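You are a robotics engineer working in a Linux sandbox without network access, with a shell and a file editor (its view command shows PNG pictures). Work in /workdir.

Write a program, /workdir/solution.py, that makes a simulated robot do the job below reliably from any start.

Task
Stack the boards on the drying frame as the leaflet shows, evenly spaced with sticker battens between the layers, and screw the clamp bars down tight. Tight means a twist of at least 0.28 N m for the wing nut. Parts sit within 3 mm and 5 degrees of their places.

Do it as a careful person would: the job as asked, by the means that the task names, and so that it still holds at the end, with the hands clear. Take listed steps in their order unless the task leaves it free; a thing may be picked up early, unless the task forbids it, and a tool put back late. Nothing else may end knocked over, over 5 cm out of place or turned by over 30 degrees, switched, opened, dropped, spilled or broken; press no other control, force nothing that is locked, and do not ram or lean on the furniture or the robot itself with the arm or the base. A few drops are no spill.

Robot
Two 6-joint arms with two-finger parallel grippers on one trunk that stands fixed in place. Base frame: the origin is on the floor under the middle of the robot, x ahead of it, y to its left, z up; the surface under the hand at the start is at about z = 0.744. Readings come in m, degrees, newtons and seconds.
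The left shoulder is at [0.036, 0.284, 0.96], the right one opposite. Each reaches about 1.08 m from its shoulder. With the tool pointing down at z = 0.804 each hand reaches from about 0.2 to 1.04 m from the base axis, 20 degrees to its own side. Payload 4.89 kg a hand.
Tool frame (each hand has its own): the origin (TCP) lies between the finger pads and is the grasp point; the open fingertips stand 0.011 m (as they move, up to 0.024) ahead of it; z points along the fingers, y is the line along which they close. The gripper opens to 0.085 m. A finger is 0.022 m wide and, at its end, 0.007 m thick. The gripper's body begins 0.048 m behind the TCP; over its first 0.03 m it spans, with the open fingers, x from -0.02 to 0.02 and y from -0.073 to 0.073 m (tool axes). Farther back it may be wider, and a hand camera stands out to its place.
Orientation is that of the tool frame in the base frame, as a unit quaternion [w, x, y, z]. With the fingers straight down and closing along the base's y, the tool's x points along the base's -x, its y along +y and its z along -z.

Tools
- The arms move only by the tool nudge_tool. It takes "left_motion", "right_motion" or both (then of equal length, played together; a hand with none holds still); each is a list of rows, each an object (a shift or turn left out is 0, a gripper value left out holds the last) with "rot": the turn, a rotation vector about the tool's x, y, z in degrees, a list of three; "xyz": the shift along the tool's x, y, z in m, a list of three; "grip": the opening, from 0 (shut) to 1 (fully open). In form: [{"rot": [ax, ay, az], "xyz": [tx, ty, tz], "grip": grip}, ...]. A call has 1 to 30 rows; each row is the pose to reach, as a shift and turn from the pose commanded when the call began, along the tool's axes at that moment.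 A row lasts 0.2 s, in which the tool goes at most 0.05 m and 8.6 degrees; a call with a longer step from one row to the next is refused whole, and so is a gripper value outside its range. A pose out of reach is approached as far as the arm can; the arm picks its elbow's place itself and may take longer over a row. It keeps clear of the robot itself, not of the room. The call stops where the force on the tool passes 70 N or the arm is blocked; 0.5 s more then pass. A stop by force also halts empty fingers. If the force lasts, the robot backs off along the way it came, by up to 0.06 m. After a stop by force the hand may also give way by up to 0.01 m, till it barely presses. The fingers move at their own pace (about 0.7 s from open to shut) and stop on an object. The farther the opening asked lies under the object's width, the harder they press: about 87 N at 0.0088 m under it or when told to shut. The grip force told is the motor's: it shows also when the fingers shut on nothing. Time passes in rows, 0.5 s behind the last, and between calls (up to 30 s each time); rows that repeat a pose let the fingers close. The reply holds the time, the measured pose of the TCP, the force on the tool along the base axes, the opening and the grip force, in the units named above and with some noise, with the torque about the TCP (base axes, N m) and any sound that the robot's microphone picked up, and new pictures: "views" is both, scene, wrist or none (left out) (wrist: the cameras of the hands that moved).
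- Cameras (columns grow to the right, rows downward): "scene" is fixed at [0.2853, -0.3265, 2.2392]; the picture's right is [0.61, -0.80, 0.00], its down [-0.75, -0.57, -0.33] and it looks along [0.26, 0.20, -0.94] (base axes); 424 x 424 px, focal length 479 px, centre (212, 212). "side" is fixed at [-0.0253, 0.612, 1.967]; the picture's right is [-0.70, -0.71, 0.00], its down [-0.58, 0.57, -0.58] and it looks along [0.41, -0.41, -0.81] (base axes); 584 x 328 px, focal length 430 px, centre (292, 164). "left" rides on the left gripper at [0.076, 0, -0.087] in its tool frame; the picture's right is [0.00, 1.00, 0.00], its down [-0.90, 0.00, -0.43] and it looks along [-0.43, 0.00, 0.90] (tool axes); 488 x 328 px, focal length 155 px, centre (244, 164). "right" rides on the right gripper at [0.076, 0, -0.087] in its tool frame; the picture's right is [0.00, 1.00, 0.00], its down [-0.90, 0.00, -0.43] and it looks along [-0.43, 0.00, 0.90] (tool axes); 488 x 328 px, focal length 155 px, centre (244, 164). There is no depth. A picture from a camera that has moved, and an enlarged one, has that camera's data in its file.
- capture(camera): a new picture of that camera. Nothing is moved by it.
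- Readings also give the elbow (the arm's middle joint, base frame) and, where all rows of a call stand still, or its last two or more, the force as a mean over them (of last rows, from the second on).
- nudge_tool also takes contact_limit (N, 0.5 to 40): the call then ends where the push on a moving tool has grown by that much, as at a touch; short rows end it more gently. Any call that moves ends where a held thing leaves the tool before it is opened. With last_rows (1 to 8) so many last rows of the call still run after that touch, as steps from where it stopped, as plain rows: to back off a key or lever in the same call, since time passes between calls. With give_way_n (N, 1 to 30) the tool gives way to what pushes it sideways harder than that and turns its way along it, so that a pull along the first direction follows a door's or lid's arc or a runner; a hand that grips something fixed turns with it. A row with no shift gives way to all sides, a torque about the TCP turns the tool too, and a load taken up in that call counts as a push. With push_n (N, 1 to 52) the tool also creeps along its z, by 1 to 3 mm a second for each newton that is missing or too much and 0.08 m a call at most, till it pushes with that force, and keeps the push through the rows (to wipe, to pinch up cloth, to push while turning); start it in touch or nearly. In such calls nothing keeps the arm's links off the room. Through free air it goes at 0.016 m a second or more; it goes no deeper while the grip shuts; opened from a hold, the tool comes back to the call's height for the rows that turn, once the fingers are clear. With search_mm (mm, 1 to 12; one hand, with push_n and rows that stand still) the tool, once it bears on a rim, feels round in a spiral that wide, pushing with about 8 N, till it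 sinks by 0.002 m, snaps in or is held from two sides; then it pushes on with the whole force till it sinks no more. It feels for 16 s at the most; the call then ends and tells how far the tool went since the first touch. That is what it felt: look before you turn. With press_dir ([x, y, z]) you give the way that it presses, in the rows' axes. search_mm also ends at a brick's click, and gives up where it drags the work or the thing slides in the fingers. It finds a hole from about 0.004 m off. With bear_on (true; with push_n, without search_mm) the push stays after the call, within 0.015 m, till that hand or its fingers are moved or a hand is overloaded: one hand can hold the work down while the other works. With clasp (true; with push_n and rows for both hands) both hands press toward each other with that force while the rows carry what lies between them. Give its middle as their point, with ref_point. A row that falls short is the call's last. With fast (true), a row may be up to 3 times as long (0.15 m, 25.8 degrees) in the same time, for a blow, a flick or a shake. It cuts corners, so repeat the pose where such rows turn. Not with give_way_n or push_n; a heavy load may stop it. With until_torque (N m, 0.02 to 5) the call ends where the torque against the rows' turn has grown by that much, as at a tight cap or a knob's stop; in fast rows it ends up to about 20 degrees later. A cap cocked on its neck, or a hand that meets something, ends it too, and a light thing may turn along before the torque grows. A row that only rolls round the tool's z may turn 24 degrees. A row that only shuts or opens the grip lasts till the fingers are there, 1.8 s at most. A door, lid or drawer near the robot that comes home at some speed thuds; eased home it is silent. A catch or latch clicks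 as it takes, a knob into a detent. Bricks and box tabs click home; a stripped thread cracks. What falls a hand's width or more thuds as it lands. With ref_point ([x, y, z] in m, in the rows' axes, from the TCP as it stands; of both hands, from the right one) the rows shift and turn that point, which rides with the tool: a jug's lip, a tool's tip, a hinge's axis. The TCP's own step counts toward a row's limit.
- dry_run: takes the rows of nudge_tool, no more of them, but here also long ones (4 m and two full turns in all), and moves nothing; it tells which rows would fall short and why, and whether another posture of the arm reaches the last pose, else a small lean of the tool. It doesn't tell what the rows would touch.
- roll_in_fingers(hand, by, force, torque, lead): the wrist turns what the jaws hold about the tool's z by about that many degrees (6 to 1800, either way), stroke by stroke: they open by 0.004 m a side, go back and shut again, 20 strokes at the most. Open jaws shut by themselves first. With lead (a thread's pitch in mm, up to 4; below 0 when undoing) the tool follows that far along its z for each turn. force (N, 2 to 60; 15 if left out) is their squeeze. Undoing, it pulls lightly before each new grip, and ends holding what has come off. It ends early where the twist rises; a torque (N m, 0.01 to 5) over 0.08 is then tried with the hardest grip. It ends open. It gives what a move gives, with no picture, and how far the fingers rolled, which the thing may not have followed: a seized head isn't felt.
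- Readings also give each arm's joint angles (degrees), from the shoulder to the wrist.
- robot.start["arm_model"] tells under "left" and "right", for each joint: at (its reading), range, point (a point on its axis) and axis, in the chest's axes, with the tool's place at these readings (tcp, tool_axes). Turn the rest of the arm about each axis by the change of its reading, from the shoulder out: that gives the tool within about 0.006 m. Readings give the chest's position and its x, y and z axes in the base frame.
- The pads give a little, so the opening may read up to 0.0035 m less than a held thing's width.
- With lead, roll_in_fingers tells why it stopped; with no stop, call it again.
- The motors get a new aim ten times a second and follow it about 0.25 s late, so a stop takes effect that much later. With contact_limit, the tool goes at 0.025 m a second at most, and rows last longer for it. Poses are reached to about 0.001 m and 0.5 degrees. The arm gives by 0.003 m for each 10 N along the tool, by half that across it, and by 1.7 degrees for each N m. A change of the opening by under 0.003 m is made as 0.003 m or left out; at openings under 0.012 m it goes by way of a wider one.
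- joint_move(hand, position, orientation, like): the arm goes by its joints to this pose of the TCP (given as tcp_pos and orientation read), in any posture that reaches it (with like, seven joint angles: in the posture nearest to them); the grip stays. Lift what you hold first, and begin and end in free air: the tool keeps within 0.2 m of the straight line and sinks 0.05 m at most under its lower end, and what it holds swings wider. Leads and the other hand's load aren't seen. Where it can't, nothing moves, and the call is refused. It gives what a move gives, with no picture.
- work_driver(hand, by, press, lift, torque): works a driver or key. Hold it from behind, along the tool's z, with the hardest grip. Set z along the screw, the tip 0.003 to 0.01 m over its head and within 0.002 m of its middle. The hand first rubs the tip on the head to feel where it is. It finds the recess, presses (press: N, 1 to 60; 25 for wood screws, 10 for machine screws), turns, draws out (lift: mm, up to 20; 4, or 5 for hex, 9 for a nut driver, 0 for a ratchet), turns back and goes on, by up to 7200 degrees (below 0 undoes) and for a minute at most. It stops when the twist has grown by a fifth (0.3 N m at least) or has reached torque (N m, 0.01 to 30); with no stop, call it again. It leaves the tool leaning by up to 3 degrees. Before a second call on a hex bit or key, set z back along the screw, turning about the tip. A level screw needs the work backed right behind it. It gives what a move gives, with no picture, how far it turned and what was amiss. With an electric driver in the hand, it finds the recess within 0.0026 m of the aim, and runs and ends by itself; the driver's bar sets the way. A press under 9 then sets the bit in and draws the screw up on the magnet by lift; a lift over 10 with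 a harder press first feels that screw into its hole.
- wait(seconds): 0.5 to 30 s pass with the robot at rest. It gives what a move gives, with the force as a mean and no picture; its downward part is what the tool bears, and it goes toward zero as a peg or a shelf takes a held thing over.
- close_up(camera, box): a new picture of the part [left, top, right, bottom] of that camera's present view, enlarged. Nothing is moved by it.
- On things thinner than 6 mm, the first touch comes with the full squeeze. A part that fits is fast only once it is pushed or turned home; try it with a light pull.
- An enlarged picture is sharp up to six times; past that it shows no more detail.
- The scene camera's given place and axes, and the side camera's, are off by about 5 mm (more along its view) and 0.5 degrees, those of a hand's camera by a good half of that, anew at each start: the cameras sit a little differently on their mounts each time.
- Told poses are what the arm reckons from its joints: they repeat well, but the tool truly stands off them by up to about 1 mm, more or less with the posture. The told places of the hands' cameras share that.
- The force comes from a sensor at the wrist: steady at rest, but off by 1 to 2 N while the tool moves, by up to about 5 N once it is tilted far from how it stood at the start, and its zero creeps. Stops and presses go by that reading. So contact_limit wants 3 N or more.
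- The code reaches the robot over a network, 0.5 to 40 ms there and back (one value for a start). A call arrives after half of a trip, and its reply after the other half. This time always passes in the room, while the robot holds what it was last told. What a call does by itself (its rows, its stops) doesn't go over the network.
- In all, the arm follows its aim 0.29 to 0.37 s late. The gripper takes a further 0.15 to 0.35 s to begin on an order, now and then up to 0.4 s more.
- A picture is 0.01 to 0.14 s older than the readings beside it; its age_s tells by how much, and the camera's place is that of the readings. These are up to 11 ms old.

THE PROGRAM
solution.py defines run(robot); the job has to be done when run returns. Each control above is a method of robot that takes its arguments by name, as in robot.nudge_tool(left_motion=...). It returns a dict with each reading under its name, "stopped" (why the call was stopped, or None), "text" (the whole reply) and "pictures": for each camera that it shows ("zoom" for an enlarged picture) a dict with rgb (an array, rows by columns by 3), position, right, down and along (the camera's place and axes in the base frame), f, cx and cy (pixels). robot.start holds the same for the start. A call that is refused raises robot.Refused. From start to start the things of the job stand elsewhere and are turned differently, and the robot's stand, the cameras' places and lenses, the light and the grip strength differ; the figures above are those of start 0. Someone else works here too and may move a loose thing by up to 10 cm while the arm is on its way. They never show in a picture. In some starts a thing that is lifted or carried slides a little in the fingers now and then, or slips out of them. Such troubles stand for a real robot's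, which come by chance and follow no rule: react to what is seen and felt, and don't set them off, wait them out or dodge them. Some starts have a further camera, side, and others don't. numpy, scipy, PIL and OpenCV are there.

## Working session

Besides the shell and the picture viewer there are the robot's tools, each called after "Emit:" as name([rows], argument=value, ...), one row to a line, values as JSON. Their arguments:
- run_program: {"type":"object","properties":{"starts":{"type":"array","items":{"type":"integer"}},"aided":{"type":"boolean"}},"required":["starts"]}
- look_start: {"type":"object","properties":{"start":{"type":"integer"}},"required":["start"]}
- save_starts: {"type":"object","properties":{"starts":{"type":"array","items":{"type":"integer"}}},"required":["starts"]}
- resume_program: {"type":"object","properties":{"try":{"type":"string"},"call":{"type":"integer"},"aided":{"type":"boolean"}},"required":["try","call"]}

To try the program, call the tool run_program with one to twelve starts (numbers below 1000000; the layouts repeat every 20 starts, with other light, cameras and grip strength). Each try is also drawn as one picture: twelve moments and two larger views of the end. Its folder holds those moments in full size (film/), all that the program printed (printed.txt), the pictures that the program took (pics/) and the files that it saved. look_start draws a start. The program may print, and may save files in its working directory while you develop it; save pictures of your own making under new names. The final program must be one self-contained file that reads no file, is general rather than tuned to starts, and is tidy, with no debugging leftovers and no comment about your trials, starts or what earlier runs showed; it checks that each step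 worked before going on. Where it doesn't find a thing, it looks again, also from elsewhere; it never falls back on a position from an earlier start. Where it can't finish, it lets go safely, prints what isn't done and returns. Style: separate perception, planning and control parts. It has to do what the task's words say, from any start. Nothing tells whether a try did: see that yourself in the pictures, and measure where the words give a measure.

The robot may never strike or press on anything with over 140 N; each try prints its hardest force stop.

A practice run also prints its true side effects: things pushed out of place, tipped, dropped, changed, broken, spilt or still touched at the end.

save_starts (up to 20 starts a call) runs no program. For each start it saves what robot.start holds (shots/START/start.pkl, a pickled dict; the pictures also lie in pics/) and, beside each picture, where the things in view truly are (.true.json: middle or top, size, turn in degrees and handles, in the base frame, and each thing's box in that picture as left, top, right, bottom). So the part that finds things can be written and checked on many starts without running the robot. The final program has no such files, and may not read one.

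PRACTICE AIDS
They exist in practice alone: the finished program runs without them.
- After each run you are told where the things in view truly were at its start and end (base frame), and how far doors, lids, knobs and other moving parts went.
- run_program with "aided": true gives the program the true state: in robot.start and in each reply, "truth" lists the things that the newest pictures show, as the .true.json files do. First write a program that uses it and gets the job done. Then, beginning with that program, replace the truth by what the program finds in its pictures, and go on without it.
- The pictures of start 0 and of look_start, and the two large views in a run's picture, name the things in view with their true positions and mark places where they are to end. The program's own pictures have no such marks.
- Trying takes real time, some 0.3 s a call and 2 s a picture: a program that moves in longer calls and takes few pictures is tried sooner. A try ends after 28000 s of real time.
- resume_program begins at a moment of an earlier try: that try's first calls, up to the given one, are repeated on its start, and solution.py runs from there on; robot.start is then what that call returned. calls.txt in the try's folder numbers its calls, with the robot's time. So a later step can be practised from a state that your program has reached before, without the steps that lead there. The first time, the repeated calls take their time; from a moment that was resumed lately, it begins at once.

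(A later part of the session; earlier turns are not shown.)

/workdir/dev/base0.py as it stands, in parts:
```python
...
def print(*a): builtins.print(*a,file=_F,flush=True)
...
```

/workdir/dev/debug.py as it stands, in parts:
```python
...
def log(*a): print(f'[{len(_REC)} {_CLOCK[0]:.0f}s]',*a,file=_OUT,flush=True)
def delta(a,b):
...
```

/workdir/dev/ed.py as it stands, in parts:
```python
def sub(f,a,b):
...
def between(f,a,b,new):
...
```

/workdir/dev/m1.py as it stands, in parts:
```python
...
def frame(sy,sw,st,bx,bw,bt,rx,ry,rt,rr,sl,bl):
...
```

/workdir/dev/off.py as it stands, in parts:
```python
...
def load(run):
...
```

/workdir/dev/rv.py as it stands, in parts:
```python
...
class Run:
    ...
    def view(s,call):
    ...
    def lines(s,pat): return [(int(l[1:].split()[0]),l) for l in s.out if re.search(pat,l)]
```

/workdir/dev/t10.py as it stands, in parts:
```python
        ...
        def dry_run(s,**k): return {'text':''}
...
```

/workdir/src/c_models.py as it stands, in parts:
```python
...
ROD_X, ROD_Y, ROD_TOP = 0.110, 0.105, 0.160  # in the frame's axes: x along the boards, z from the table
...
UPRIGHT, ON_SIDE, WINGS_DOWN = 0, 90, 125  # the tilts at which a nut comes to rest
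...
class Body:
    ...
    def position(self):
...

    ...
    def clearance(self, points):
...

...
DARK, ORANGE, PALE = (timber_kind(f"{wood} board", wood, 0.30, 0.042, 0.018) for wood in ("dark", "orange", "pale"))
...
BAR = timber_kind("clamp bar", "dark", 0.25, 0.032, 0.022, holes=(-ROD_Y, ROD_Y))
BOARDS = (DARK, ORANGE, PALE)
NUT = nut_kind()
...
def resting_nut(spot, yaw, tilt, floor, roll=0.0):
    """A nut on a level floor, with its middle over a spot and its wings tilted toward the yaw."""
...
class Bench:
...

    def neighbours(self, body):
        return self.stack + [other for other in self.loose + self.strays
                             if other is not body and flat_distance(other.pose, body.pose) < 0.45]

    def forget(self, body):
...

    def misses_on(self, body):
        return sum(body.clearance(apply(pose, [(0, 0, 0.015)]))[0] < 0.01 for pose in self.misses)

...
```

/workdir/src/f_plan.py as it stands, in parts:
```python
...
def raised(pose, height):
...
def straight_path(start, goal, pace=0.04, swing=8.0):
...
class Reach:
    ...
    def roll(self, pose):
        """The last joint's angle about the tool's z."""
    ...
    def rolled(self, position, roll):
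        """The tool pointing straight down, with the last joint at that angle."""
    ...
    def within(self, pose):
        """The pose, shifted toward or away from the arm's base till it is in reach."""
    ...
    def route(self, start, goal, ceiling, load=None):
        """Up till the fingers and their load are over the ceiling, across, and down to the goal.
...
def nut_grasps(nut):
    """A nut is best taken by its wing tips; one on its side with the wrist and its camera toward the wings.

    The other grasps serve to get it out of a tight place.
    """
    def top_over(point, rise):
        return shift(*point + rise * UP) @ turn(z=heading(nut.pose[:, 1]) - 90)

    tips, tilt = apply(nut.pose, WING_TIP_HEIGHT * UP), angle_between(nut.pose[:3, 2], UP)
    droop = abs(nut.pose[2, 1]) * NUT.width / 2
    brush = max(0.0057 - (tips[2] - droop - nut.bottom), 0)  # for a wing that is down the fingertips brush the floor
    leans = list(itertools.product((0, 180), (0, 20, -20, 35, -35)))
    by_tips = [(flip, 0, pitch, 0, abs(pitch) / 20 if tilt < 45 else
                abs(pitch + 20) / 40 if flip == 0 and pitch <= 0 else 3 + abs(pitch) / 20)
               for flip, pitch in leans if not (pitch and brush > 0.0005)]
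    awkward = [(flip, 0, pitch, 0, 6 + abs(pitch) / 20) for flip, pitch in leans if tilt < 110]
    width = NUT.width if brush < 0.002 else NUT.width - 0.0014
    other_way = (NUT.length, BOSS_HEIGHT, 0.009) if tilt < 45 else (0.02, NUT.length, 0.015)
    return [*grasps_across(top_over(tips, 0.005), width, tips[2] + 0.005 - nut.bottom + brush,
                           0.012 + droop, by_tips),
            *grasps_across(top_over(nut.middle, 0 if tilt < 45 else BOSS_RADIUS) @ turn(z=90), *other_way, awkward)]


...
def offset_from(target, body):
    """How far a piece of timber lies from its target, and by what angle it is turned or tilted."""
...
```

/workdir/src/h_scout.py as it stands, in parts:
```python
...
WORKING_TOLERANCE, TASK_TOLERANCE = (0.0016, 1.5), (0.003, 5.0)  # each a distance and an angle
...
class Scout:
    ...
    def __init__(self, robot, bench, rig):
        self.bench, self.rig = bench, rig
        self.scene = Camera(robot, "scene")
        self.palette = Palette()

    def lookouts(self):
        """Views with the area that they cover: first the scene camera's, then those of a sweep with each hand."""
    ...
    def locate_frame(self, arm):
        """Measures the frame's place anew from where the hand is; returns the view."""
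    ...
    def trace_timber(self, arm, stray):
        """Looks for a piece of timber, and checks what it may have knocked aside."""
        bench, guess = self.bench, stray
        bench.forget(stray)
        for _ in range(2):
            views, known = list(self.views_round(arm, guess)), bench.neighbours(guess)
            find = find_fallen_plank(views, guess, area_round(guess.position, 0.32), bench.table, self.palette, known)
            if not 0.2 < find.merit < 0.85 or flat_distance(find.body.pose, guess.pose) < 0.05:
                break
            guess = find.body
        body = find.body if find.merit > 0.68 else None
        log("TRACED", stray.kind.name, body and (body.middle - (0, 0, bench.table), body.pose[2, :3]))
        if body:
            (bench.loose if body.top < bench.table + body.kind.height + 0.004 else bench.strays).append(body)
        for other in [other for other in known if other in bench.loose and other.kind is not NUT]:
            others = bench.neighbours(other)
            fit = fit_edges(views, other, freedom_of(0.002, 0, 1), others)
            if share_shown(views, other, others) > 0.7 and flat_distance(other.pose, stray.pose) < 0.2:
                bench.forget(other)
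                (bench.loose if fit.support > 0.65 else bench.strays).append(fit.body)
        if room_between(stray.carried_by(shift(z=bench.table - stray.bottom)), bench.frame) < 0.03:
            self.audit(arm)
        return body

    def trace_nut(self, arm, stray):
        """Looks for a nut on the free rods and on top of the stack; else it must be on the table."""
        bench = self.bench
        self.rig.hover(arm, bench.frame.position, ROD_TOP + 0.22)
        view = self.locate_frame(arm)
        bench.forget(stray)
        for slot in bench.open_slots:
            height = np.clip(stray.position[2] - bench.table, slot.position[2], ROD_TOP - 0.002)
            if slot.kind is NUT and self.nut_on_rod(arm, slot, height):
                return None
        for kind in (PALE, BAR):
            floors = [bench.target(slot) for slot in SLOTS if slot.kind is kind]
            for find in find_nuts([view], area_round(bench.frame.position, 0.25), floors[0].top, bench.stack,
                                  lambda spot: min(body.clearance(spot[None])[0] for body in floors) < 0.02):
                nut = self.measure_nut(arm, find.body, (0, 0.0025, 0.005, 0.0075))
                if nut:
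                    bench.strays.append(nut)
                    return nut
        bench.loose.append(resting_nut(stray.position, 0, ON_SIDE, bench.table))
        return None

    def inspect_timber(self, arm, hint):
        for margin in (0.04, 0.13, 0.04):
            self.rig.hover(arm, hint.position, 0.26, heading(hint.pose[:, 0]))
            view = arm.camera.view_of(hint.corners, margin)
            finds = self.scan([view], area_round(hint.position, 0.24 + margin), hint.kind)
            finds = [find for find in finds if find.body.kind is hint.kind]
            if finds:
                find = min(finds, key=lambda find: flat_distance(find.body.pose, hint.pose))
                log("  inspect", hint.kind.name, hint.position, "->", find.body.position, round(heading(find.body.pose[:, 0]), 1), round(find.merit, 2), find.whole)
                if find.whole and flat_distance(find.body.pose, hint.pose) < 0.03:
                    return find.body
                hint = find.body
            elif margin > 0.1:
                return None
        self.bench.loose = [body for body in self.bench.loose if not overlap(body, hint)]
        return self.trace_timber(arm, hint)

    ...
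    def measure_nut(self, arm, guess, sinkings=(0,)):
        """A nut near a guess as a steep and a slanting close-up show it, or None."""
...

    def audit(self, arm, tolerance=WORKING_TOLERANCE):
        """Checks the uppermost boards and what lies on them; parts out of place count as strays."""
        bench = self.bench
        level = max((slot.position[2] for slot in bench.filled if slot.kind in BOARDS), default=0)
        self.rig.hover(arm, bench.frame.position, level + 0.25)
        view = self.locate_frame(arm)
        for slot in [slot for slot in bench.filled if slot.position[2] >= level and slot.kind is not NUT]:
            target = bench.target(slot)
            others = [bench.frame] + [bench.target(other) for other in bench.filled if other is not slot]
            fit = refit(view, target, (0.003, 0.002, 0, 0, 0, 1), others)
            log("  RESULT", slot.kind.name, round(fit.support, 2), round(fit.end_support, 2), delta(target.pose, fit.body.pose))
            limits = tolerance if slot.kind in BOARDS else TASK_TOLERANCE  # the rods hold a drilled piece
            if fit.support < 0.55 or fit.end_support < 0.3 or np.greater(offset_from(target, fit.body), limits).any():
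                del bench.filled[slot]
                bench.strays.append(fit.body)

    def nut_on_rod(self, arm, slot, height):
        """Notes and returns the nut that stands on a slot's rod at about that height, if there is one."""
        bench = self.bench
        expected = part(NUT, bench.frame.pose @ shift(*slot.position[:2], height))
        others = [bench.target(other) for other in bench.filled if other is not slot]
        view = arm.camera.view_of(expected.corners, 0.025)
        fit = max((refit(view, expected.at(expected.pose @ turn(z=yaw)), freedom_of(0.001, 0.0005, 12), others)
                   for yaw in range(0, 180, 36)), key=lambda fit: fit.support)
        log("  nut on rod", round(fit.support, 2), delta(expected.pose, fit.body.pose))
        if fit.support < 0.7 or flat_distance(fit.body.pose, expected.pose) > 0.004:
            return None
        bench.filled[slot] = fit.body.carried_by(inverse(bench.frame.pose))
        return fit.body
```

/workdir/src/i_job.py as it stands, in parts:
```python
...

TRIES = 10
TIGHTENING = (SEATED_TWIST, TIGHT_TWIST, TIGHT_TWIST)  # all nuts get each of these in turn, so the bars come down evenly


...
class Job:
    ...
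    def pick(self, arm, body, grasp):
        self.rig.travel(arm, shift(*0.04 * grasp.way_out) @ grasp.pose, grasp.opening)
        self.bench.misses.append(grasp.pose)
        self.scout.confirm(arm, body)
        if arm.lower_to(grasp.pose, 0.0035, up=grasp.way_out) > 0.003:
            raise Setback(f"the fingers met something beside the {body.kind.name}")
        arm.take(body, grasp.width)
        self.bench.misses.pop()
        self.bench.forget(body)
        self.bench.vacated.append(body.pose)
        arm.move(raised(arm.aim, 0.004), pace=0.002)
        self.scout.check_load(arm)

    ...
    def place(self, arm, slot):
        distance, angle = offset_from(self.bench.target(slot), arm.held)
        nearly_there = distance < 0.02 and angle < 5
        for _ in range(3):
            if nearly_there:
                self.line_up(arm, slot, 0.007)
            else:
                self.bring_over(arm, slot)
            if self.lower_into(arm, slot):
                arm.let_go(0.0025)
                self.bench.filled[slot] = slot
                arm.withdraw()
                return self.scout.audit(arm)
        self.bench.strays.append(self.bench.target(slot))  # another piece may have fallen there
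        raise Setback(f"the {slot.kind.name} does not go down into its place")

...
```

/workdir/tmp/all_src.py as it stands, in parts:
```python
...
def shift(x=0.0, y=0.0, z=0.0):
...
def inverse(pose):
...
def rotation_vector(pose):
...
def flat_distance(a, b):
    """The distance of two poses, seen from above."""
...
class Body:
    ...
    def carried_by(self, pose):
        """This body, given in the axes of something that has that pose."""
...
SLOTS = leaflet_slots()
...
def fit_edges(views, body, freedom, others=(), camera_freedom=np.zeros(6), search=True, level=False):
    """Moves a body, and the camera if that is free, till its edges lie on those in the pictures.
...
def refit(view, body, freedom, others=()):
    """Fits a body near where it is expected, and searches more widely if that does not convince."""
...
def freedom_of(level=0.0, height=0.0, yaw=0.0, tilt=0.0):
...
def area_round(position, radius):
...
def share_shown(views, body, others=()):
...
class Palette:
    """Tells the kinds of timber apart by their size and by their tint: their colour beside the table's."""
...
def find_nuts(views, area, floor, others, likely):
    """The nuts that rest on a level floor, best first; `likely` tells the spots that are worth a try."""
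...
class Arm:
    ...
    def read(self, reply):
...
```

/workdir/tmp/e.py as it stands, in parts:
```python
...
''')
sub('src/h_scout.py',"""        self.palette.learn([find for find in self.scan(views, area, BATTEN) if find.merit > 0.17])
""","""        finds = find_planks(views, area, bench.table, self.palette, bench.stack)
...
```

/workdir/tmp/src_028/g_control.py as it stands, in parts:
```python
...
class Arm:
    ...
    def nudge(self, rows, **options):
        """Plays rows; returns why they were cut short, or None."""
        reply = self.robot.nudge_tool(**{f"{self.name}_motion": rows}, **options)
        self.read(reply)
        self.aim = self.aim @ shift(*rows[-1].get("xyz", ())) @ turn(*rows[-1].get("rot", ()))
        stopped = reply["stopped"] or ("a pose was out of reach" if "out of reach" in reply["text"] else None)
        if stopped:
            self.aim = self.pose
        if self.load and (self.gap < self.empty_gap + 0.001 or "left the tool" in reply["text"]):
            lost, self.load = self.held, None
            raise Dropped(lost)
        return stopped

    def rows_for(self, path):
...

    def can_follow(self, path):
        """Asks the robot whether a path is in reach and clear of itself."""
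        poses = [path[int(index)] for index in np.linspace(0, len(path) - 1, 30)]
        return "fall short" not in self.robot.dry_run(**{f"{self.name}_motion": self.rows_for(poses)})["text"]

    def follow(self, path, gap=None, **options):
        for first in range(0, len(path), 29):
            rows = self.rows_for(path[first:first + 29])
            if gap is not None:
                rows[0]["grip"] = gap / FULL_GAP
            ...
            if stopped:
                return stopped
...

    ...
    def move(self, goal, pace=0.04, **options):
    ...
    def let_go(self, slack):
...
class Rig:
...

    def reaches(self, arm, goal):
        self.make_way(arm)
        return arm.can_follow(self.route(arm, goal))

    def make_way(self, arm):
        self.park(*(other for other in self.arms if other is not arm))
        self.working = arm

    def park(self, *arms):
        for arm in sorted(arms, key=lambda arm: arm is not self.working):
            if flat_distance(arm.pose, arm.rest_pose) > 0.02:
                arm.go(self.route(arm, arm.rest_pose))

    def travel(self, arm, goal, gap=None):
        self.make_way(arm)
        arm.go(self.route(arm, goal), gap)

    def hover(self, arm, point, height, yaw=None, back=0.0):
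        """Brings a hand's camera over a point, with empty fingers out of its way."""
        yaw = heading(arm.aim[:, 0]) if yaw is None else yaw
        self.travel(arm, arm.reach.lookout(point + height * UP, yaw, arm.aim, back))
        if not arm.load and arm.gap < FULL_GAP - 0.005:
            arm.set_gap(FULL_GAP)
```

View /workdir/tmp/a.png

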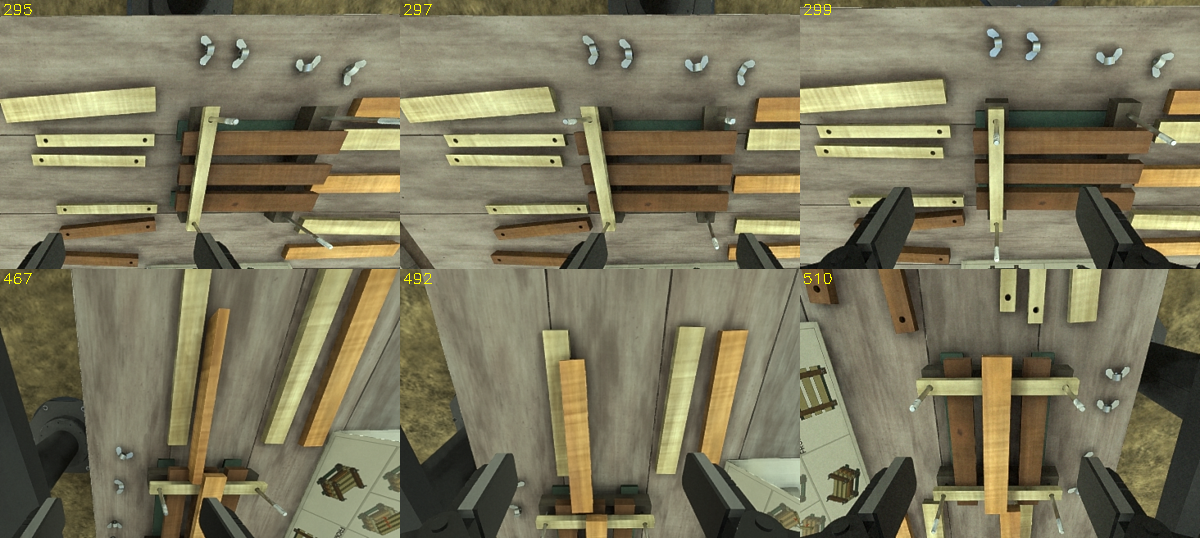

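```bash
cd /workdir && cat > dev/cr.py <<'E'
# cr.py RUN... : offsets of the pale boards in every frame view after they were laid
exec(open('/workdir/dev/rv.py').read())
for name in sys.argv[1:]:
    r=Run(name); F=r.frame; print('==',name)
    first=r.lines('SLOT 13')[0][0]
    for c,l in r.lines(r'  frame '):
        d=[np.array(x.split(),float) for x in re.findall(r'\[([-\d\. e]+)\]',l)]
        v=r.view(c) if c>=first else None
        if v is None: continue
        for _ in range(2):
            parts=[s.carried_by(F.pose) for s in SLOTS[:15]]
            f=fit_edges([v],F,freedom_of(0.002,0,0.4),parts); F=f.body
        out=[]
        for slot in SLOTS[10:13]:
            t=slot.carried_by(F.pose); o=[F]+[x.carried_by(F.pose) for x in SLOTS[:15] if x is not slot]
            g=refit(v,t,(0.003,0.002,0,0,0,1),o); d=inverse(t.pose)@g.body.pose; out.append(f'({d[0,3]*1e3:5.1f},{d[1,3]*1e3:5.1f},{rotation_vector(d)[2]:5.1f}|{g.support:.2f})')
        print(l.split(']')[0],f'{f.support:.2f}',*out)
E
python3 dev/cr.py 029_start102 029_start105 026_start114 026_start119 023_start0
```

```text
== 029_start102
[402 721s 0.84 (  0.0, -0.4, -0.0|1.00) ( -0.0,  0.5, -0.1|0.83) (  0.0,  0.3, -0.3|1.00)
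[420 755s 0.83 (  0.0, -0.1, -0.1|0.64) ( -0.3,  0.9, -0.2|0.66) ( -0.5,  1.0, -0.3|0.70)
[434 775s 0.86 ( -0.5, -0.4, -0.1|0.99) ( -0.3,  0.6, -0.2|0.94) (  0.1,  0.7, -0.3|0.95)
[448 796s 0.73 ( -0.6, -0.1, -0.0|0.65) ( -1.0,  0.9, -0.3|0.64) (  0.8,  0.8, -0.5|0.64)
[464 818s 0.88 ( -0.4, -0.4, -0.0|0.99) ( -0.5,  0.6, -0.2|0.99) (  0.2,  0.7, -0.3|0.96)
[554 993s 0.77 ( -0.0, -0.3, -0.0|0.99) (  0.0,  0.3, -0.2|0.89) (  0.0,  0.6, -0.3|1.00)
[574 1027s 0.75 ( -0.4,  0.3, -0.0|0.97) ( -0.6,  0.9, -0.2|0.97) (  0.1,  1.3, -0.2|0.98)
[594 1066s 0.64 (  0.1,  1.2, -0.3|0.99) ( -0.2, -0.5, -0.3|0.97) (  0.9,  3.1, -0.2|1.00)
[613 1106s 0.75 (  0.4,  1.0, -0.5|0.98) ( -0.2, -2.0, -0.3|0.98) (  1.2,  4.1, -0.3|1.00)
== 029_start105
[429 743s 0.83 ( -0.0,  0.3,  0.0|0.99) ( -0.8,  0.2, -0.2|1.00) ( -0.4, -0.1, -0.2|1.00)
[444 764s 0.78 (  0.3, -0.1,  0.1|0.79) ( -0.5,  0.2, -0.1|0.78) ( -0.3, -0.4, -0.2|0.73)
[456 782s 0.86 (  0.3, -0.1, -0.0|1.00) ( -0.4,  0.1, -0.1|1.00) ( -0.3, -0.6, -0.2|0.94)
[470 803s 0.72 (  0.6, -0.1,  0.1|0.77) ( -0.1,  0.2, -0.1|0.74) ( -0.1, -0.5, -0.1|0.70)
[482 821s 0.87 (  0.3,  0.0,  0.1|1.00) ( -0.5,  0.2, -0.1|1.00) ( -0.2, -0.3, -0.1|0.95)
[785 1432s 0.85 (  0.4, -0.1,  0.1|1.00) ( -0.3,  0.0, -0.1|1.00) ( -0.1, -0.4, -0.1|1.00)
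[800 1473s 0.77 ( -0.4, -0.0,  0.1|1.00) ( -1.1, -0.2, -0.2|1.00) ( -0.5, -0.4, -0.1|0.99)
[821 1513s 0.32 (-13.5, -4.5,  0.4|0.85) (-15.2,-12.3, -1.1|0.91) (-12.2, -2.1,  1.1|0.91)
[823 1516s 0.38 (-11.9, -4.4,  0.4|0.92) (-13.6,-12.0, -1.1|0.93) (-10.6, -1.7,  1.1|0.93)
[825 1518s 0.45 (-14.5, -3.6,  1.0|0.91) (-16.7,-11.1, -0.6|0.91) (-12.6, -0.8,  1.7|0.91)
[827 1521s 0.37 (-14.2, -2.8,  0.6|0.88) (-16.2,-10.6, -0.9|0.92) (-12.6, -0.3,  1.4|0.91)
[829 1524s 0.40 (-14.3, -3.5,  0.9|0.88) (-16.6,-11.4, -0.6|0.91) (-12.5, -1.1,  1.7|0.91)
[831 1526s 0.39 (-14.3, -4.1,  1.1|0.90) (-16.7,-11.5, -0.5|0.92) (-12.4, -1.1,  1.8|0.90)
== 026_start114
[412 694s 0.89 ( -1.1, -0.6, -0.0|1.00) ( -1.0, -0.3, -0.2|1.00) ( -1.0,  0.1,  0.2|1.00)
[427 714s 0.82 ( -0.1, -0.6, -0.0|0.78) ( -0.0,  0.0, -0.1|0.80) ( -0.0, -0.1,  0.3|0.74)
[439 732s 0.89 ( -0.1, -0.7, -0.0|1.00) (  0.0, -0.2, -0.1|0.99) ( -0.0, -0.0,  0.2|0.96)
[453 754s 0.76 ( -0.2, -0.5, -0.1|0.79) ( -0.1,  0.1, -0.2|0.80) ( -0.3, -0.1,  0.1|0.70)
[465 772s 0.86 ( -0.1, -0.6, -0.0|1.00) ( -0.0, -0.2, -0.2|0.99) ( -0.1, -0.0,  0.2|0.97)
[795 1397s 0.78 ( -0.3, -0.5, -0.1|1.00) ( -0.3, -0.2, -0.2|1.00) ( -0.3,  0.1,  0.2|1.00)
[857 1538s 0.78 (  0.5, -1.4, -0.1|1.00) (  0.7, -0.8, -0.3|0.99) (  0.7, -0.7,  0.1|0.99)
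[948 1640s 0.87 (  0.1, -2.0, -0.3|0.98) (  0.4, -1.7, -0.4|0.97) (  0.4, -1.1, -0.2|0.97)
[1128 1884s 0.81 (  1.6, -1.2, -0.3|1.00) (  2.0, -1.1, -0.4|0.99) (  1.4, -0.7, -0.2|0.98)
[1210 2044s 0.83 (  0.9, -0.7, -0.1|1.00) (  0.9, -0.6, -0.2|1.00) (  1.1,  0.1,  0.1|0.97)
[1331 2243s 0.87 ( -0.4, -0.3, -0.2|1.00) ( -0.0, -0.4, -0.2|0.99) ( -0.7,  0.4, -0.0|0.97)
[1344 2266s 0.91 (  0.1, -0.7, -0.2|0.99) (  0.3, -0.7, -0.3|0.97) (  0.1,  0.2, -0.1|0.97)
[1402 2345s 0.85 (  0.5, -0.6, -0.3|1.00) (  0.7, -0.7, -0.3|1.00) (  0.5, -0.1, -0.1|1.00)
[1416 2371s 0.87 (  0.8, -0.9, -0.2|1.00) (  0.7, -0.9, -0.4|0.99) (  1.0, -0.2,  0.0|0.97)
[1429 2393s 0.86 (  0.1, -0.9, -0.4|1.00) (  0.6, -0.8, -0.4|0.99) (  0.1, -0.2, -0.1|0.97)
== 026_start119
[400 677s 0.78 ( -0.0,  0.1, -0.2|1.00) ( -0.4,  0.7, -0.2|0.84) ( -0.0,  0.5,  0.2|1.00)
[417 699s 0.66 ( -0.7,  0.1, -0.5|0.71) (  0.2,  0.8, -0.3|0.60) (  0.4, -0.0,  0.1|0.61)
[429 718s 0.74 ( -0.4,  0.1, -0.3|0.99) ( -0.5,  0.7, -0.3|0.97) (  0.7,  0.2,  0.3|0.99)
[444 740s 0.67 (  0.6,  0.4, -0.2|0.76) (  0.1,  1.0, -0.2|0.67) (  1.4,  0.5,  0.2|0.78)
[456 759s 0.76 ( -0.4,  0.3, -0.2|0.98) ( -0.7,  0.8, -0.2|0.95) (  0.7,  0.4,  0.3|0.99)
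[496 829s 0.78 ( -1.1,  0.3, -0.1|0.88) ( -1.4,  0.7, -0.1|0.98) (  0.1,  0.5,  0.3|1.00)
[501 842s 0.81 ( -1.0,  0.4, -0.2|0.90) ( -1.3,  0.8, -0.2|0.97) (  0.2,  0.7,  0.3|0.99)
[506 855s 0.81 ( -0.9,  0.4, -0.1|0.93) ( -1.2,  0.8, -0.1|0.99) (  0.3,  0.6,  0.3|1.00)
[619 1057s 0.73 ( -0.5,  0.5, -0.3|0.86) ( -0.9,  0.7, -0.3|1.00) (  0.0,  0.3, -0.1|0.54)
[624 1070s 0.67 ( -1.0,  0.3, -0.3|0.85) ( -1.2,  0.5, -0.2|0.98) (  0.0,  0.4,  0.2|0.61)
[629 1083s 0.71 ( -0.4,  0.4, -0.3|0.84) ( -0.9,  0.6, -0.3|0.99) (  0.0,  0.2, -0.3|0.60)
[634 1096s 0.73 ( -0.3,  0.4, -0.3|0.85) ( -0.9,  0.7, -0.2|0.99) (  0.0,  0.5,  0.1|0.54)
[782 1388s 0.65 ( -0.1,  0.6, -0.4|0.84) ( -0.3,  0.9, -0.5|0.94) ( -0.0,  0.9,  0.1|0.55)
[833 1500s 0.68 ( -0.1,  0.2,  0.1|0.96) ( -0.7,  0.3,  0.1|0.98) (  1.2,  0.3,  0.5|0.98)
[914 1623s 0.59 (  1.7, -1.1,  0.2|1.00) (  0.8, -0.4,  0.3|0.98) (  3.6, -0.3,  0.7|0.96)
[1037 1764s 0.82 (  1.7, -1.6, -0.3|0.99) (  1.1, -0.7, -0.2|0.97) (  2.5, -0.6,  0.1|0.98)
[1142 1916s 0.80 (  0.4, -1.7, -0.9|0.98) (  0.3, -1.0, -0.8|0.83) (  0.4, -0.4, -0.4|0.98)
[1223 2033s 0.71 (  0.6, -1.3, -0.3|0.90) ( -0.1, -0.6, -0.2|0.92) (  1.4, -0.6,  0.2|0.99)
[1238 2059s 0.76 (  1.1, -1.8, -0.3|0.99) (  0.3, -0.5, -0.0|0.84) (  2.1, -0.6,  0.2|0.94)
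[1283 2128s 0.85 (  2.0, -1.4, -0.4|0.99) (  1.4, -0.6, -0.3|0.97) (  2.5, -0.2,  0.1|0.98)
[1298 2152s 0.83 (  0.2, -1.8, -0.9|0.97) (  0.3, -1.0, -0.8|0.83) (  0.6, -0.4, -0.3|0.98)
[1341 2207s 0.87 (  0.5, -1.9, -0.7|1.00) (  0.4, -0.9, -0.6|0.97) (  0.6, -0.6, -0.2|0.98)
== 023_start0
[408 616s 0.88 ( -0.6, -0.2, -0.2|1.00) ( -0.3,  0.6, -0.2|0.87) (  0.0, -0.0, -0.1|1.00)
[424 646s 0.78 ( -1.2, -0.4, -0.3|0.79) ( -0.9,  0.7, -0.3|0.78) ( -0.9, -0.4, -0.2|0.70)
[436 662s 0.85 ( -0.6, -0.5, -0.3|1.00) ( -0.4,  0.6, -0.2|0.99) ( -0.4, -0.4, -0.1|0.96)
[449 682s 0.78 ( -0.4, -0.6, -0.3|0.81) ( -0.2,  0.5, -0.3|0.80) ( -0.1, -0.6, -0.2|0.68)
[461 698s 0.84 ( -0.7, -0.5, -0.3|0.99) ( -0.5,  0.6, -0.2|1.00) ( -0.4, -0.4, -0.1|0.94)
```

```bash
cd /workdir && python3 - <<'E'
import pickle,glob
for d in sorted(glob.glob('runs/02[3-9]*')):
    try: S,R=pickle.load(open(d+'/rec.pkl','rb'))
    except: continue
    for i,(n,k,r) in enumerate(R):
        if not isinstance(r,str) and 'left the tool' in r['text']:
            h='left' if 'left_motion' in k else 'right'
            print(d[5:],i+1,r[h+'_finger_gap'],r[h+'_gripper_force'],r[h+'_contact_force'],round(r[h+'_tcp_pos'][2],3),'thud' in r['text'])
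E
```

```text
025_start14 1299 0.0396 0.0 [-0.6, 1.2, -1.7] 0.924 False
025_start8 148 0.032 0.1 [0.5, 0.4, -0.5] 0.943 False
025_start8 200 0.0128 0.0 [-1.1, 0.4, -0.1] 0.797 False
026_start114 831 0.0244 1.4 [0.7, -0.3, -0.7] 0.924 False
026_start114 835 0.0208 0.3 [0.4, 0.4, 0.4] 0.924 False
026_start114 840 0.0224 1.4 [0.4, 0.3, 0.7] 0.924 False
026_start114 842 0.0308 0.0 [0.6, 0.0, 0.4] 0.924 False
026_start114 851 0.0289 1.3 [0.4, 0.1, -0.5] 0.924 False
026_start114 863 0.0304 0.0 [0.4, -0.7, 0.4] 0.924 False
026_start114 865 0.022 1.6 [1.1, -0.5, 0.9] 0.924 False
026_start114 870 0.0241 1.5 [0.6, 0.0, 0.3] 0.924 False
026_start114 874 0.0304 0.0 [0.9, -0.5, -0.2] 0.924 False
026_start114 876 0.022 2.2 [0.8, -0.5, 0.4] 0.924 False
026_start114 879 0.03 1.2 [0.6, -0.5, -0.2] 0.925 False
026_start114 882 0.0308 0.0 [0.5, -0.4, 0.1] 0.924 False
026_start114 885 0.0293 2.3 [0.4, 0.8, -0.6] 0.925 False
026_start114 887 0.0308 0.1 [0.2, -0.6, -0.3] 0.925 False
026_start114 889 0.0308 0.9 [-0.3, -0.3, -0.4] 0.925 False
026_start114 894 0.0231 7.1 [0.3, -1.5, -0.1] 0.925 False
026_start114 896 0.0224 4.5 [0.7, 1.1, 0.1] 0.925 False
026_start114 897 0.0224 3.1 [-0.3, 0.8, 0.5] 0.925 False
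026_start114 903 0.0231 15.7 [0.3, 0.0, 0.8] 0.925 False
026_start114 907 0.0296 0.7 [0.1, 0.7, 0.3] 0.925 False
026_start114 909 0.0231 4.5 [1.0, -0.1, 0.7] 0.925 False
026_start114 918 0.0227 4.1 [0.3, 0.4, 0.0] 0.925 False
026_start114 929 0.0231 6.2 [1.6, -0.4, -0.3] 0.925 False
026_start114 943 0.0308 0.1 [0.0, 0.2, 0.2] 0.926 False
026_start114 954 0.0227 0.2 [0.5, 0.6, 0.1] 0.928 False
026_start114 967 0.0208 0.0 [0.0, -0.1, -0.2] 0.928 False
026_start114 978 0.0293 2.0 [0.0, 0.4, 0.5] 0.928 False
026_start114 1011 0.0276 1.5 [0.8, 0.5, 0.2] 0.927 False
026_start114 1030 0.0248 0.1 [1.4, 0.1, -0.7] 0.927 False
026_start114 1038 0.0308 0.1 [0.2, 0.1, 0.1] 0.927 False
026_start114 1041 0.0308 0.5 [0.6, -0.6, -0.1] 0.927 False
026_start114 1047 0.0237 0.0 [1.1, -0.1, 0.8] 0.927 False
026_start114 1052 0.0237 0.1 [0.9, 0.1, 0.0] 0.927 False
026_start114 1061 0.0244 0.0 [-0.3, -0.1, 0.7] 0.928 False
026_start114 1063 0.022 1.4 [0.6, -0.1, 0.2] 0.928 False
026_start114 1067 0.0248 0.1 [0.5, -0.2, -0.5] 0.928 False
026_start114 1070 0.0227 1.2 [0.2, 0.4, 0.7] 0.928 False
026_start114 1073 0.0241 1.6 [1.7, -0.5, 0.3] 0.928 False
026_start114 1078 0.022 1.3 [0.4, 0.0, 0.2] 0.928 False
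026_start114 1083 0.022 2.8 [0.8, -0.4, -0.3] 0.929 False
026_start114 1085 0.0231 6.5 [0.7, 0.2, -1.4] 0.929 False
026_start114 1086 0.0289 1.8 [0.3, -0.7, 0.1] 0.929 False
026_start114 1088 0.03 0.8 [0.9, 0.1, 0.2] 0.929 False
026_start114 1090 0.0308 0.0 [0.3, -0.9, 0.2] 0.929 False
026_start114 1092 0.0227 5.7 [0.0, -0.9, -0.1] 0.929 False
026_start114 1094 0.0227 4.8 [0.4, -1.0, -0.2] 0.929 False
026_start114 1096 0.0304 0.9 [0.5, -0.1, 0.3] 0.929 False
026_start114 1099 0.0231 6.5 [0.3, 0.8, -0.2] 0.929 False
026_start114 1104 0.0227 17.0 [0.8, 0.1, 0.3] 0.93 False
026_start114 1105 0.0227 5.7 [-0.6, -0.1, 0.0] 0.93 False
026_start114 1107 0.0237 2.2 [-0.4, -0.2, -0.5] 0.93 False
026_start114 1109 0.0289 1.3 [-0.1, -0.7, 0.4] 0.93 False
026_start114 1111 0.0227 4.2 [0.7, -0.4, 0.4] 0.93 False
026_start114 1112 0.0296 1.6 [-0.4, -0.2, 0.7] 0.93 False
026_start114 1115 0.0256 2.1 [0.1, -0.2, 1.0] 0.93 False
026_start114 1117 0.0244 9.2 [-0.3, -0.1, 0.3] 0.931 False
026_start114 1121 0.0212 0.1 [0.1, 0.8, 0.2] 0.931 False
026_start114 1197 0.022 2.5 [-0.3, -0.8, 0.2] 0.923 False
026_start114 1200 0.0224 4.2 [0.9, -1.1, 0.5] 0.923 False
026_start114 1201 0.0231 6.2 [-0.1, -0.6, 0.1] 0.923 False
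026_start114 1205 0.0248 0.1 [-0.8, -1.3, 0.8] 0.923 False
026_start114 1229 0.0216 0.0 [-0.2, -0.8, 0.6] 0.925 False
026_start114 1240 0.0296 1.1 [-0.4, -0.9, 0.6] 0.926 False
026_start114 1260 0.0237 0.0 [-1.0, -1.2, 0.4] 0.926 False
026_start114 1265 0.0212 0.1 [-0.6, -0.4, 0.1] 0.926 False
026_start114 1269 0.0212 0.1 [-0.1, -0.9, 0.7] 0.926 False
026_start114 1274 0.0231 4.1 [-1.4, -0.7, 1.3] 0.927 False
026_start114 1275 0.0212 0.0 [-0.7, -1.0, 0.4] 0.927 False
026_start114 1281 0.0248 0.7 [-0.2, -0.9, 0.4] 0.927 False
026_start114 1285 0.0231 5.5 [-0.6, -1.1, 0.7] 0.927 False
026_start114 1288 0.0216 2.2 [-0.5, -0.9, 1.4] 0.927 False
026_start114 1291 0.0216 2.9 [-0.7, -1.0, 0.7] 0.928 False
026_start114 1294 0.0248 1.0 [-0.6, -1.1, 0.8] 0.928 False
026_start114 1298 0.0289 1.7 [-0.2, -0.5, 0.9] 0.928 False
026_start114 1302 0.0227 3.5 [-0.7, -0.8, 0.6] 0.928 False
026_start114 1303 0.0224 5.0 [-1.3, -1.1, 0.9] 0.928 False
026_start114 1304 0.022 2.3 [-0.3, -0.5, 0.5] 0.928 False
026_start114 1308 0.0308 0.1 [-1.2, -1.0, 0.2] 0.929 False
026_start114 1311 0.0268 1.5 [-1.0, -0.3, 1.2] 0.929 False
026_start114 1313 0.0304 0.0 [-0.7, -0.9, 0.4] 0.929 False
026_start114 1315 0.0304 0.0 [-0.4, -0.8, 0.7] 0.929 False
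026_start114 1317 0.0241 1.3 [-0.9, -1.1, 0.5] 0.929 False
026_start114 1319 0.0264 2.0 [-0.7, -1.5, 0.6] 0.929 False
026_start114 1321 0.0241 10.3 [-0.7, -0.4, 1.1] 0.93 False
026_start114 1324 0.0248 0.0 [-1.1, -1.3, 0.4] 0.929 False
026_start114 1339 0.0204 0.0 [0.0, -0.3, -0.4] 0.925 False
026_start114 1350 0.0208 0.9 [0.4, 0.6, 0.0] 0.93 False
026_start114 1355 0.0216 1.1 [0.4, -0.1, -0.3] 0.93 False
026_start114 1358 0.0248 0.1 [-0.2, 0.7, -0.7] 0.93 False
026_start114 1361 0.0227 1.7 [0.5, 0.3, -1.0] 0.93 False
026_start114 1364 0.0304 0.0 [-0.5, -0.5, -0.6] 0.931 False
026_start114 1366 0.0293 1.2 [0.9, 0.0, -0.7] 0.931 False
026_start114 1369 0.0308 1.3 [-0.3, 0.4, -0.7] 0.93 False
026_start114 1371 0.0237 7.2 [-0.3, 0.1, -0.3] 0.931 False
026_start114 1378 0.0237 6.5 [0.2, -0.6, -1.4] 0.931 False
026_start114 1383 0.0224 2.7 [-0.3, -0.3, -0.5] 0.931 False
026_start114 1384 0.026 1.5 [0.1, 0.1, -0.7] 0.931 False
026_start114 1390 0.0227 17.2 [-0.1, -0.8, -0.5] 0.931 False
026_start114 1391 0.0308 0.0 [-0.3, -0.2, -0.4] 0.931 False
026_start114 1394 0.0216 16.6 [-0.7, -0.4, -0.5] 0.932 False
026_start114 1411 0.03 0.0 [-0.3, -1.3, 1.4] 0.923 False
026_start114 1424 0.0308 0.1 [-1.3, -1.5, 0.8] 0.93 False
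026_start119 892 0.0224 3.0 [-0.3, -0.3, 0.7] 0.915 False
026_start119 896 0.0211 0.1 [0.1, 0.0, 0.1] 0.915 False
026_start119 905 0.0309 0.0 [-0.5, -0.6, -0.1] 0.915 False
026_start119 909 0.0248 0.6 [0.2, 0.1, -0.2] 0.915 False
026_start119 984 0.0204 0.1 [0.7, -0.7, 0.7] 0.917 False
026_start119 995 0.0211 0.1 [0.5, -0.3, 0.5] 0.917 False
026_start119 999 0.0269 1.2 [1.0, 0.3, 0.4] 0.917 False
026_start119 1005 0.0279 1.2 [0.6, -0.4, 0.8] 0.917 False
026_start119 1009 0.0224 11.3 [0.2, -0.5, 1.0] 0.917 False
026_start119 1017 0.0224 1.8 [0.4, -0.5, 0.5] 0.917 False
026_start119 1021 0.0224 4.2 [-0.9, -0.1, 0.8] 0.917 False
026_start119 1030 0.0204 0.0 [0.0, 0.0, 0.5] 0.917 False
026_start119 1094 0.0207 0.1 [1.7, 0.6, -1.4] 0.915 False
026_start119 1097 0.0235 2.2 [1.2, 0.9, -1.6] 0.915 False
026_start119 1108 0.0231 1.5 [1.2, 0.4, -1.5] 0.915 False
026_start119 1110 0.0224 4.4 [1.0, 0.6, -1.3] 0.915 False
026_start119 1111 0.0218 3.1 [1.4, 0.4, -2.2] 0.915 False
026_start119 1119 0.0224 3.8 [1.0, 0.1, -1.6] 0.916 False
026_start119 1120 0.0224 6.1 [0.6, -0.2, -2.5] 0.915 False
026_start119 1121 0.0241 1.8 [2.3, 0.1, -2.1] 0.916 False
026_start119 1124 0.0248 1.1 [1.5, 0.4, -1.7] 0.916 False
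026_start119 1126 0.0275 2.1 [1.2, 0.0, -1.9] 0.916 False
026_start119 1129 0.0255 18.0 [1.5, 0.1, -1.9] 0.917 False
026_start119 1137 0.0299 0.0 [1.5, 0.7, -1.6] 0.917 False
026_start119 1186 0.0228 1.4 [2.2, 1.1, -1.8] 0.917 False
026_start119 1194 0.0248 0.1 [1.2, 0.8, -1.3] 0.917 False
026_start119 1208 0.0272 2.1 [1.3, 0.3, -1.6] 0.917 False
026_start119 1216 0.0218 0.1 [1.7, 1.0, -1.6] 0.917 False
026_start119 1229 0.0228 4.1 [0.2, -0.4, 0.8] 0.915 False
026_start119 1233 0.0235 0.2 [0.3, 0.1, 0.3] 0.915 False
026_start119 1244 0.0303 0.1 [0.7, -0.3, 0.5] 0.918 False
026_start119 1251 0.0245 0.1 [0.4, 0.2, 0.3] 0.918 False
026_start119 1265 0.0228 18.3 [0.4, -1.0, 0.9] 0.918 False
026_start119 1266 0.0224 7.2 [-0.2, 0.0, 0.4] 0.918 False
026_start119 1267 0.0228 2.6 [0.7, -0.9, 1.9] 0.918 False
026_start119 1268 0.0279 1.2 [0.0, 0.2, 0.8] 0.918 False
026_start119 1270 0.0292 1.5 [0.5, -0.2, 0.7] 0.918 False
026_start119 1276 0.0211 0.7 [0.2, 0.4, 0.7] 0.918 False
026_start119 1289 0.0235 7.4 [1.5, 0.5, -0.8] 0.917 False
026_start119 1293 0.0235 0.1 [1.2, 1.2, -1.0] 0.917 False
026_start119 1304 0.0248 0.1 [2.2, 0.7, -1.9] 0.917 False
026_start119 1323 0.0245 0.0 [1.3, 0.0, -2.2] 0.917 False
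026_start119 1336 0.0218 0.0 [1.4, 0.6, -1.6] 0.917 False
028_start103 89 0.0325 0.0 [0.0, 0.1, -0.1] 0.958 False
028_start103 280 0.0325 0.1 [-0.9, 0.2, -0.4] 0.808 False
028_start103 742 0.0325 0.1 [-0.1, 0.4, -0.5] 0.949 False
029_start102 551 0.0304 0.0 [0.9, -0.7, -1.2] 0.799 False
029_start102 571 0.0348 0.0 [0.9, -0.6, -0.5] 0.942 False
029_start102 591 0.0348 0.2 [0.8, -0.6, -0.7] 0.948 False
029_start102 609 0.0336 0.1 [0.9, -0.5, -0.4] 0.94 False
029_start102 610 0.0368 0.1 [0.8, -0.5, -0.9] 0.952 False
029_start105 81 0.0323 0.1 [0.1, -0.1, 0.3] 0.956 True
029_start105 235 0.0323 0.1 [0.1, -0.1, 0.3] 0.802 False
029_start105 782 0.0141 0.1 [0.6, -0.1, 0.7] 0.787 False
029_start105 818 0.0355 0.1 [0.0, 1.0, -1.4] 0.962 False
029_start111 50 0.0324 0.1 [-0.2, -0.1, -1.1] 0.809 False
```

```bash
cd /workdir && python3 - <<'E'
import sys,re; sys.path.insert(0,'dev')
from ed import *
# A audit
between('src/h_scout.py','    def audit(self','    def nut_on_rod','''    def audit(self, arm, tolerance=WORKING_TOLERANCE):
        """Checks the uppermost boards and what lies on them; parts out of place count as strays."""
        bench = self.bench
        self.level = max([self.level] + [slot.position[2] for slot in bench.filled if slot.kind in BOARDS])
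        self.rig.hover(arm, bench.frame.position, self.level + 0.25)
        view = self.locate_frame(arm)
        for slot in [slot for slot in bench.filled if slot.position[2] >= self.level and slot.kind is not NUT]:
            target = bench.target(slot)
            others = [bench.frame] + [bench.target(other) for other in bench.filled if other is not slot]
            if share_shown([view], target, others) < 0.5:
                continue
            fit = refit(view, target, (0.003, 0.002, 0, 0, 0, 1), others)
            log("  RESULT", slot.kind.name, round(fit.support, 2), round(fit.end_support, 2), delta(target.pose, fit.body.pose), round(share_shown([view], target, others), 2))
            limits = tolerance if slot.kind in BOARDS else TASK_TOLERANCE  # the rods hold a drilled piece
            if fit.support < 0.55 or fit.end_support < 0.3 or np.greater(offset_from(target, fit.body), limits).any():
                del bench.filled[slot]
                bench.strays.append(fit.body)

''')
sub('src/h_scout.py','''        self.palette = Palette()
''','''        self.palette = Palette()
        self.level = 0.0  # the height of the uppermost layer of boards that has been begun
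''')
# B all known
sub('src/c_models.py','''    def neighbours(self, body):
        return self.stack + [other for other in self.loose + self.strays
                             if other is not body and flat_distance(other.pose, body.pose) < 0.45]''','''    def neighbours(self, body, distance=0.45):
        return self.stack + [other for other in self.loose + self.strays
                             if other is not body and flat_distance(other.pose, body.pose) < distance]''')
sub('src/h_scout.py','bench.neighbours(guess)','bench.neighbours(guess, 0.8)')
# C
sub('src/i_job.py','''        distance, angle = offset_from(self.bench.target(slot), arm.held)
        nearly_there = distance < 0.02 and angle < 5
''','''        distance, angle = offset_from(self.bench.target(slot).carried_by(shift(z=FIRST_LIFT)), arm.held)
        nearly_there = distance < (0.02 if slot.kind in BOARDS else 0.005) and angle < 5  # on its rods, not beside them
''')
sub('src/i_job.py','arm.move(raised(arm.aim, 0.004), pace=0.002)','arm.move(raised(arm.aim, FIRST_LIFT), pace=0.002)')
sub('src/i_job.py','TRIES = 10\n','TRIES = 10\nFIRST_LIFT = 0.004\n')
# D
between('src/h_scout.py','    def trace_nut(self','    def inspect_timber','''    def trace_nut(self, arm, stray):
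        """Returns a nut that lies on top of the stack; if there is none, it is on a rod or on the table."""
        bench = self.bench
        bench.forget(stray)
        bench.loose.append(resting_nut(stray.position, 0, ON_SIDE, bench.table))
        if flat_distance(stray.pose, bench.frame.pose) > 0.25 or stray.position[2] < bench.table + SLOTS[-1].bottom - 0.03:
            return None
        self.rig.hover(arm, bench.frame.position, ROD_TOP + 0.22)
        view = self.locate_frame(arm)
        for slot in bench.open_slots:
            height = np.clip(stray.position[2] - bench.table, slot.position[2], ROD_TOP - 0.002)
            if slot.kind is NUT and self.nut_on_rod(arm, slot, height):
                return None
        for kind in (PALE, BAR):
            floors = [bench.target(slot) for slot in SLOTS if slot.kind is kind]
            for find in find_nuts([view], area_round(bench.frame.position, 0.25), floors[0].top, bench.stack,
                                  lambda spot: min(body.clearance(spot[None])[0] for body in floors) < 0.02):
                nut = None if bench.is_by_rod(find.body) else self.measure_nut(arm, find.body, (0, 0.0025, 0.005, 0.0075))
                if nut and not bench.is_by_rod(nut):
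                    bench.strays.append(nut)
                    return nut
        return None

''')
sub('src/c_models.py','''    def misses_on(self, body):''','''    def is_by_rod(self, nut):
        return any(flat_distance(nut.pose, self.target(slot).pose) < 0.02 for slot in self.filled if slot.kind is NUT)

    def misses_on(self, body):''')
sub('src/c_models.py','is_by_rod','is_screwed_on')
s=open('src/h_scout.py').read().replace('is_by_rod','is_screwed_on'); open('src/h_scout.py','w').write(s)
sub('src/f_plan.py','(flip, 0, pitch, 0, 6 + abs(pitch) / 20)','(flip, 0, pitch, 0, 12 + abs(pitch) / 20)')
# E
sub('src/g_control.py','''            lost, self.load = self.held, None
''','''            lost = self.held
            self.let_go(0.006)
''')
# F
between('src/g_control.py','    def can_follow(self','    def follow(self','''    def can_follow(self, *paths):
        """Asks the robot whether these paths, one after the other, are in reach and clear of itself."""
        poses = [path[int(index)] for path in paths for index in np.linspace(0, len(path) - 1, 30 // len(paths))]
        return "fall short" not in self.robot.dry_run(**{f"{self.name}_motion": self.rows_for(poses)})["text"]

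''')
between('src/g_control.py','    def reaches(self','    def hover(self','''    def reaches(self, arm, goal):
        """Whether the hand gets to a pose, and away from it again."""
        self.make_way(arm)
        back = goal @ shift(z=-WITHDRAWAL)
        return arm.can_follow(self.route(arm, goal), straight_path(back, arm.reach.within(raised(back, 0.15))))

    def make_way(self, arm):
        self.park(*(other for other in self.arms if other is not arm))
        self.working = arm

    def park(self, *arms):
        for arm in sorted(arms, key=lambda arm: arm is not self.working):
            if flat_distance(arm.pose, arm.rest_pose) > 0.02:
                self.go(arm, arm.rest_pose)

    def travel(self, arm, goal, gap=None):
        self.make_way(arm)
        self.go(arm, goal, gap)

    def go(self, arm, goal, gap=None):
        """Takes the usual route; if the arm can't, it goes by way of an easy pose in front of its shoulder."""
        try:
            arm.go(self.route(arm, goal), gap)
        except OutOfReach:
            easy = arm.reach.rolled((0.55, arm.reach.base[1], self.bench.ceiling + 0.08), 0.7 * arm.reach.roll(arm.aim))
            for rise in (0.15, 0.08, 0.03):
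                up = shift(x=0.2 - rise, z=rise) @ arm.aim
                detour = straight_path(arm.aim, up) + self.arm_route(up, easy)
                
''')
E
grep -n "def go" -A12 src/g_control.py | tail -14
```

```text
--
233:    def go(self, arm, goal, gap=None):
234-        """Takes the usual route; if the arm can't, it goes by way of an easy pose in front of its shoulder."""
235-        try:
236-            arm.go(self.route(arm, goal), gap)
237-        except OutOfReach:
238-            easy = arm.reach.rolled((0.55, arm.reach.base[1], self.bench.ceiling + 0.08), 0.7 * arm.reach.roll(arm.aim))
239-            for rise in (0.15, 0.08, 0.03):
240-                up = shift(x=0.2 - rise, z=rise) @ arm.aim
241-                detour = straight_path(arm.aim, up) + self.arm_route(up, easy)
242-                
243-    def hover(self, arm, point, height, yaw=None, back=0.0):
244-        """Brings a hand's camera over a point, with empty fingers out of its way."""
245-        yaw = heading(arm.aim[:, 0]) if yaw is None else yaw
```

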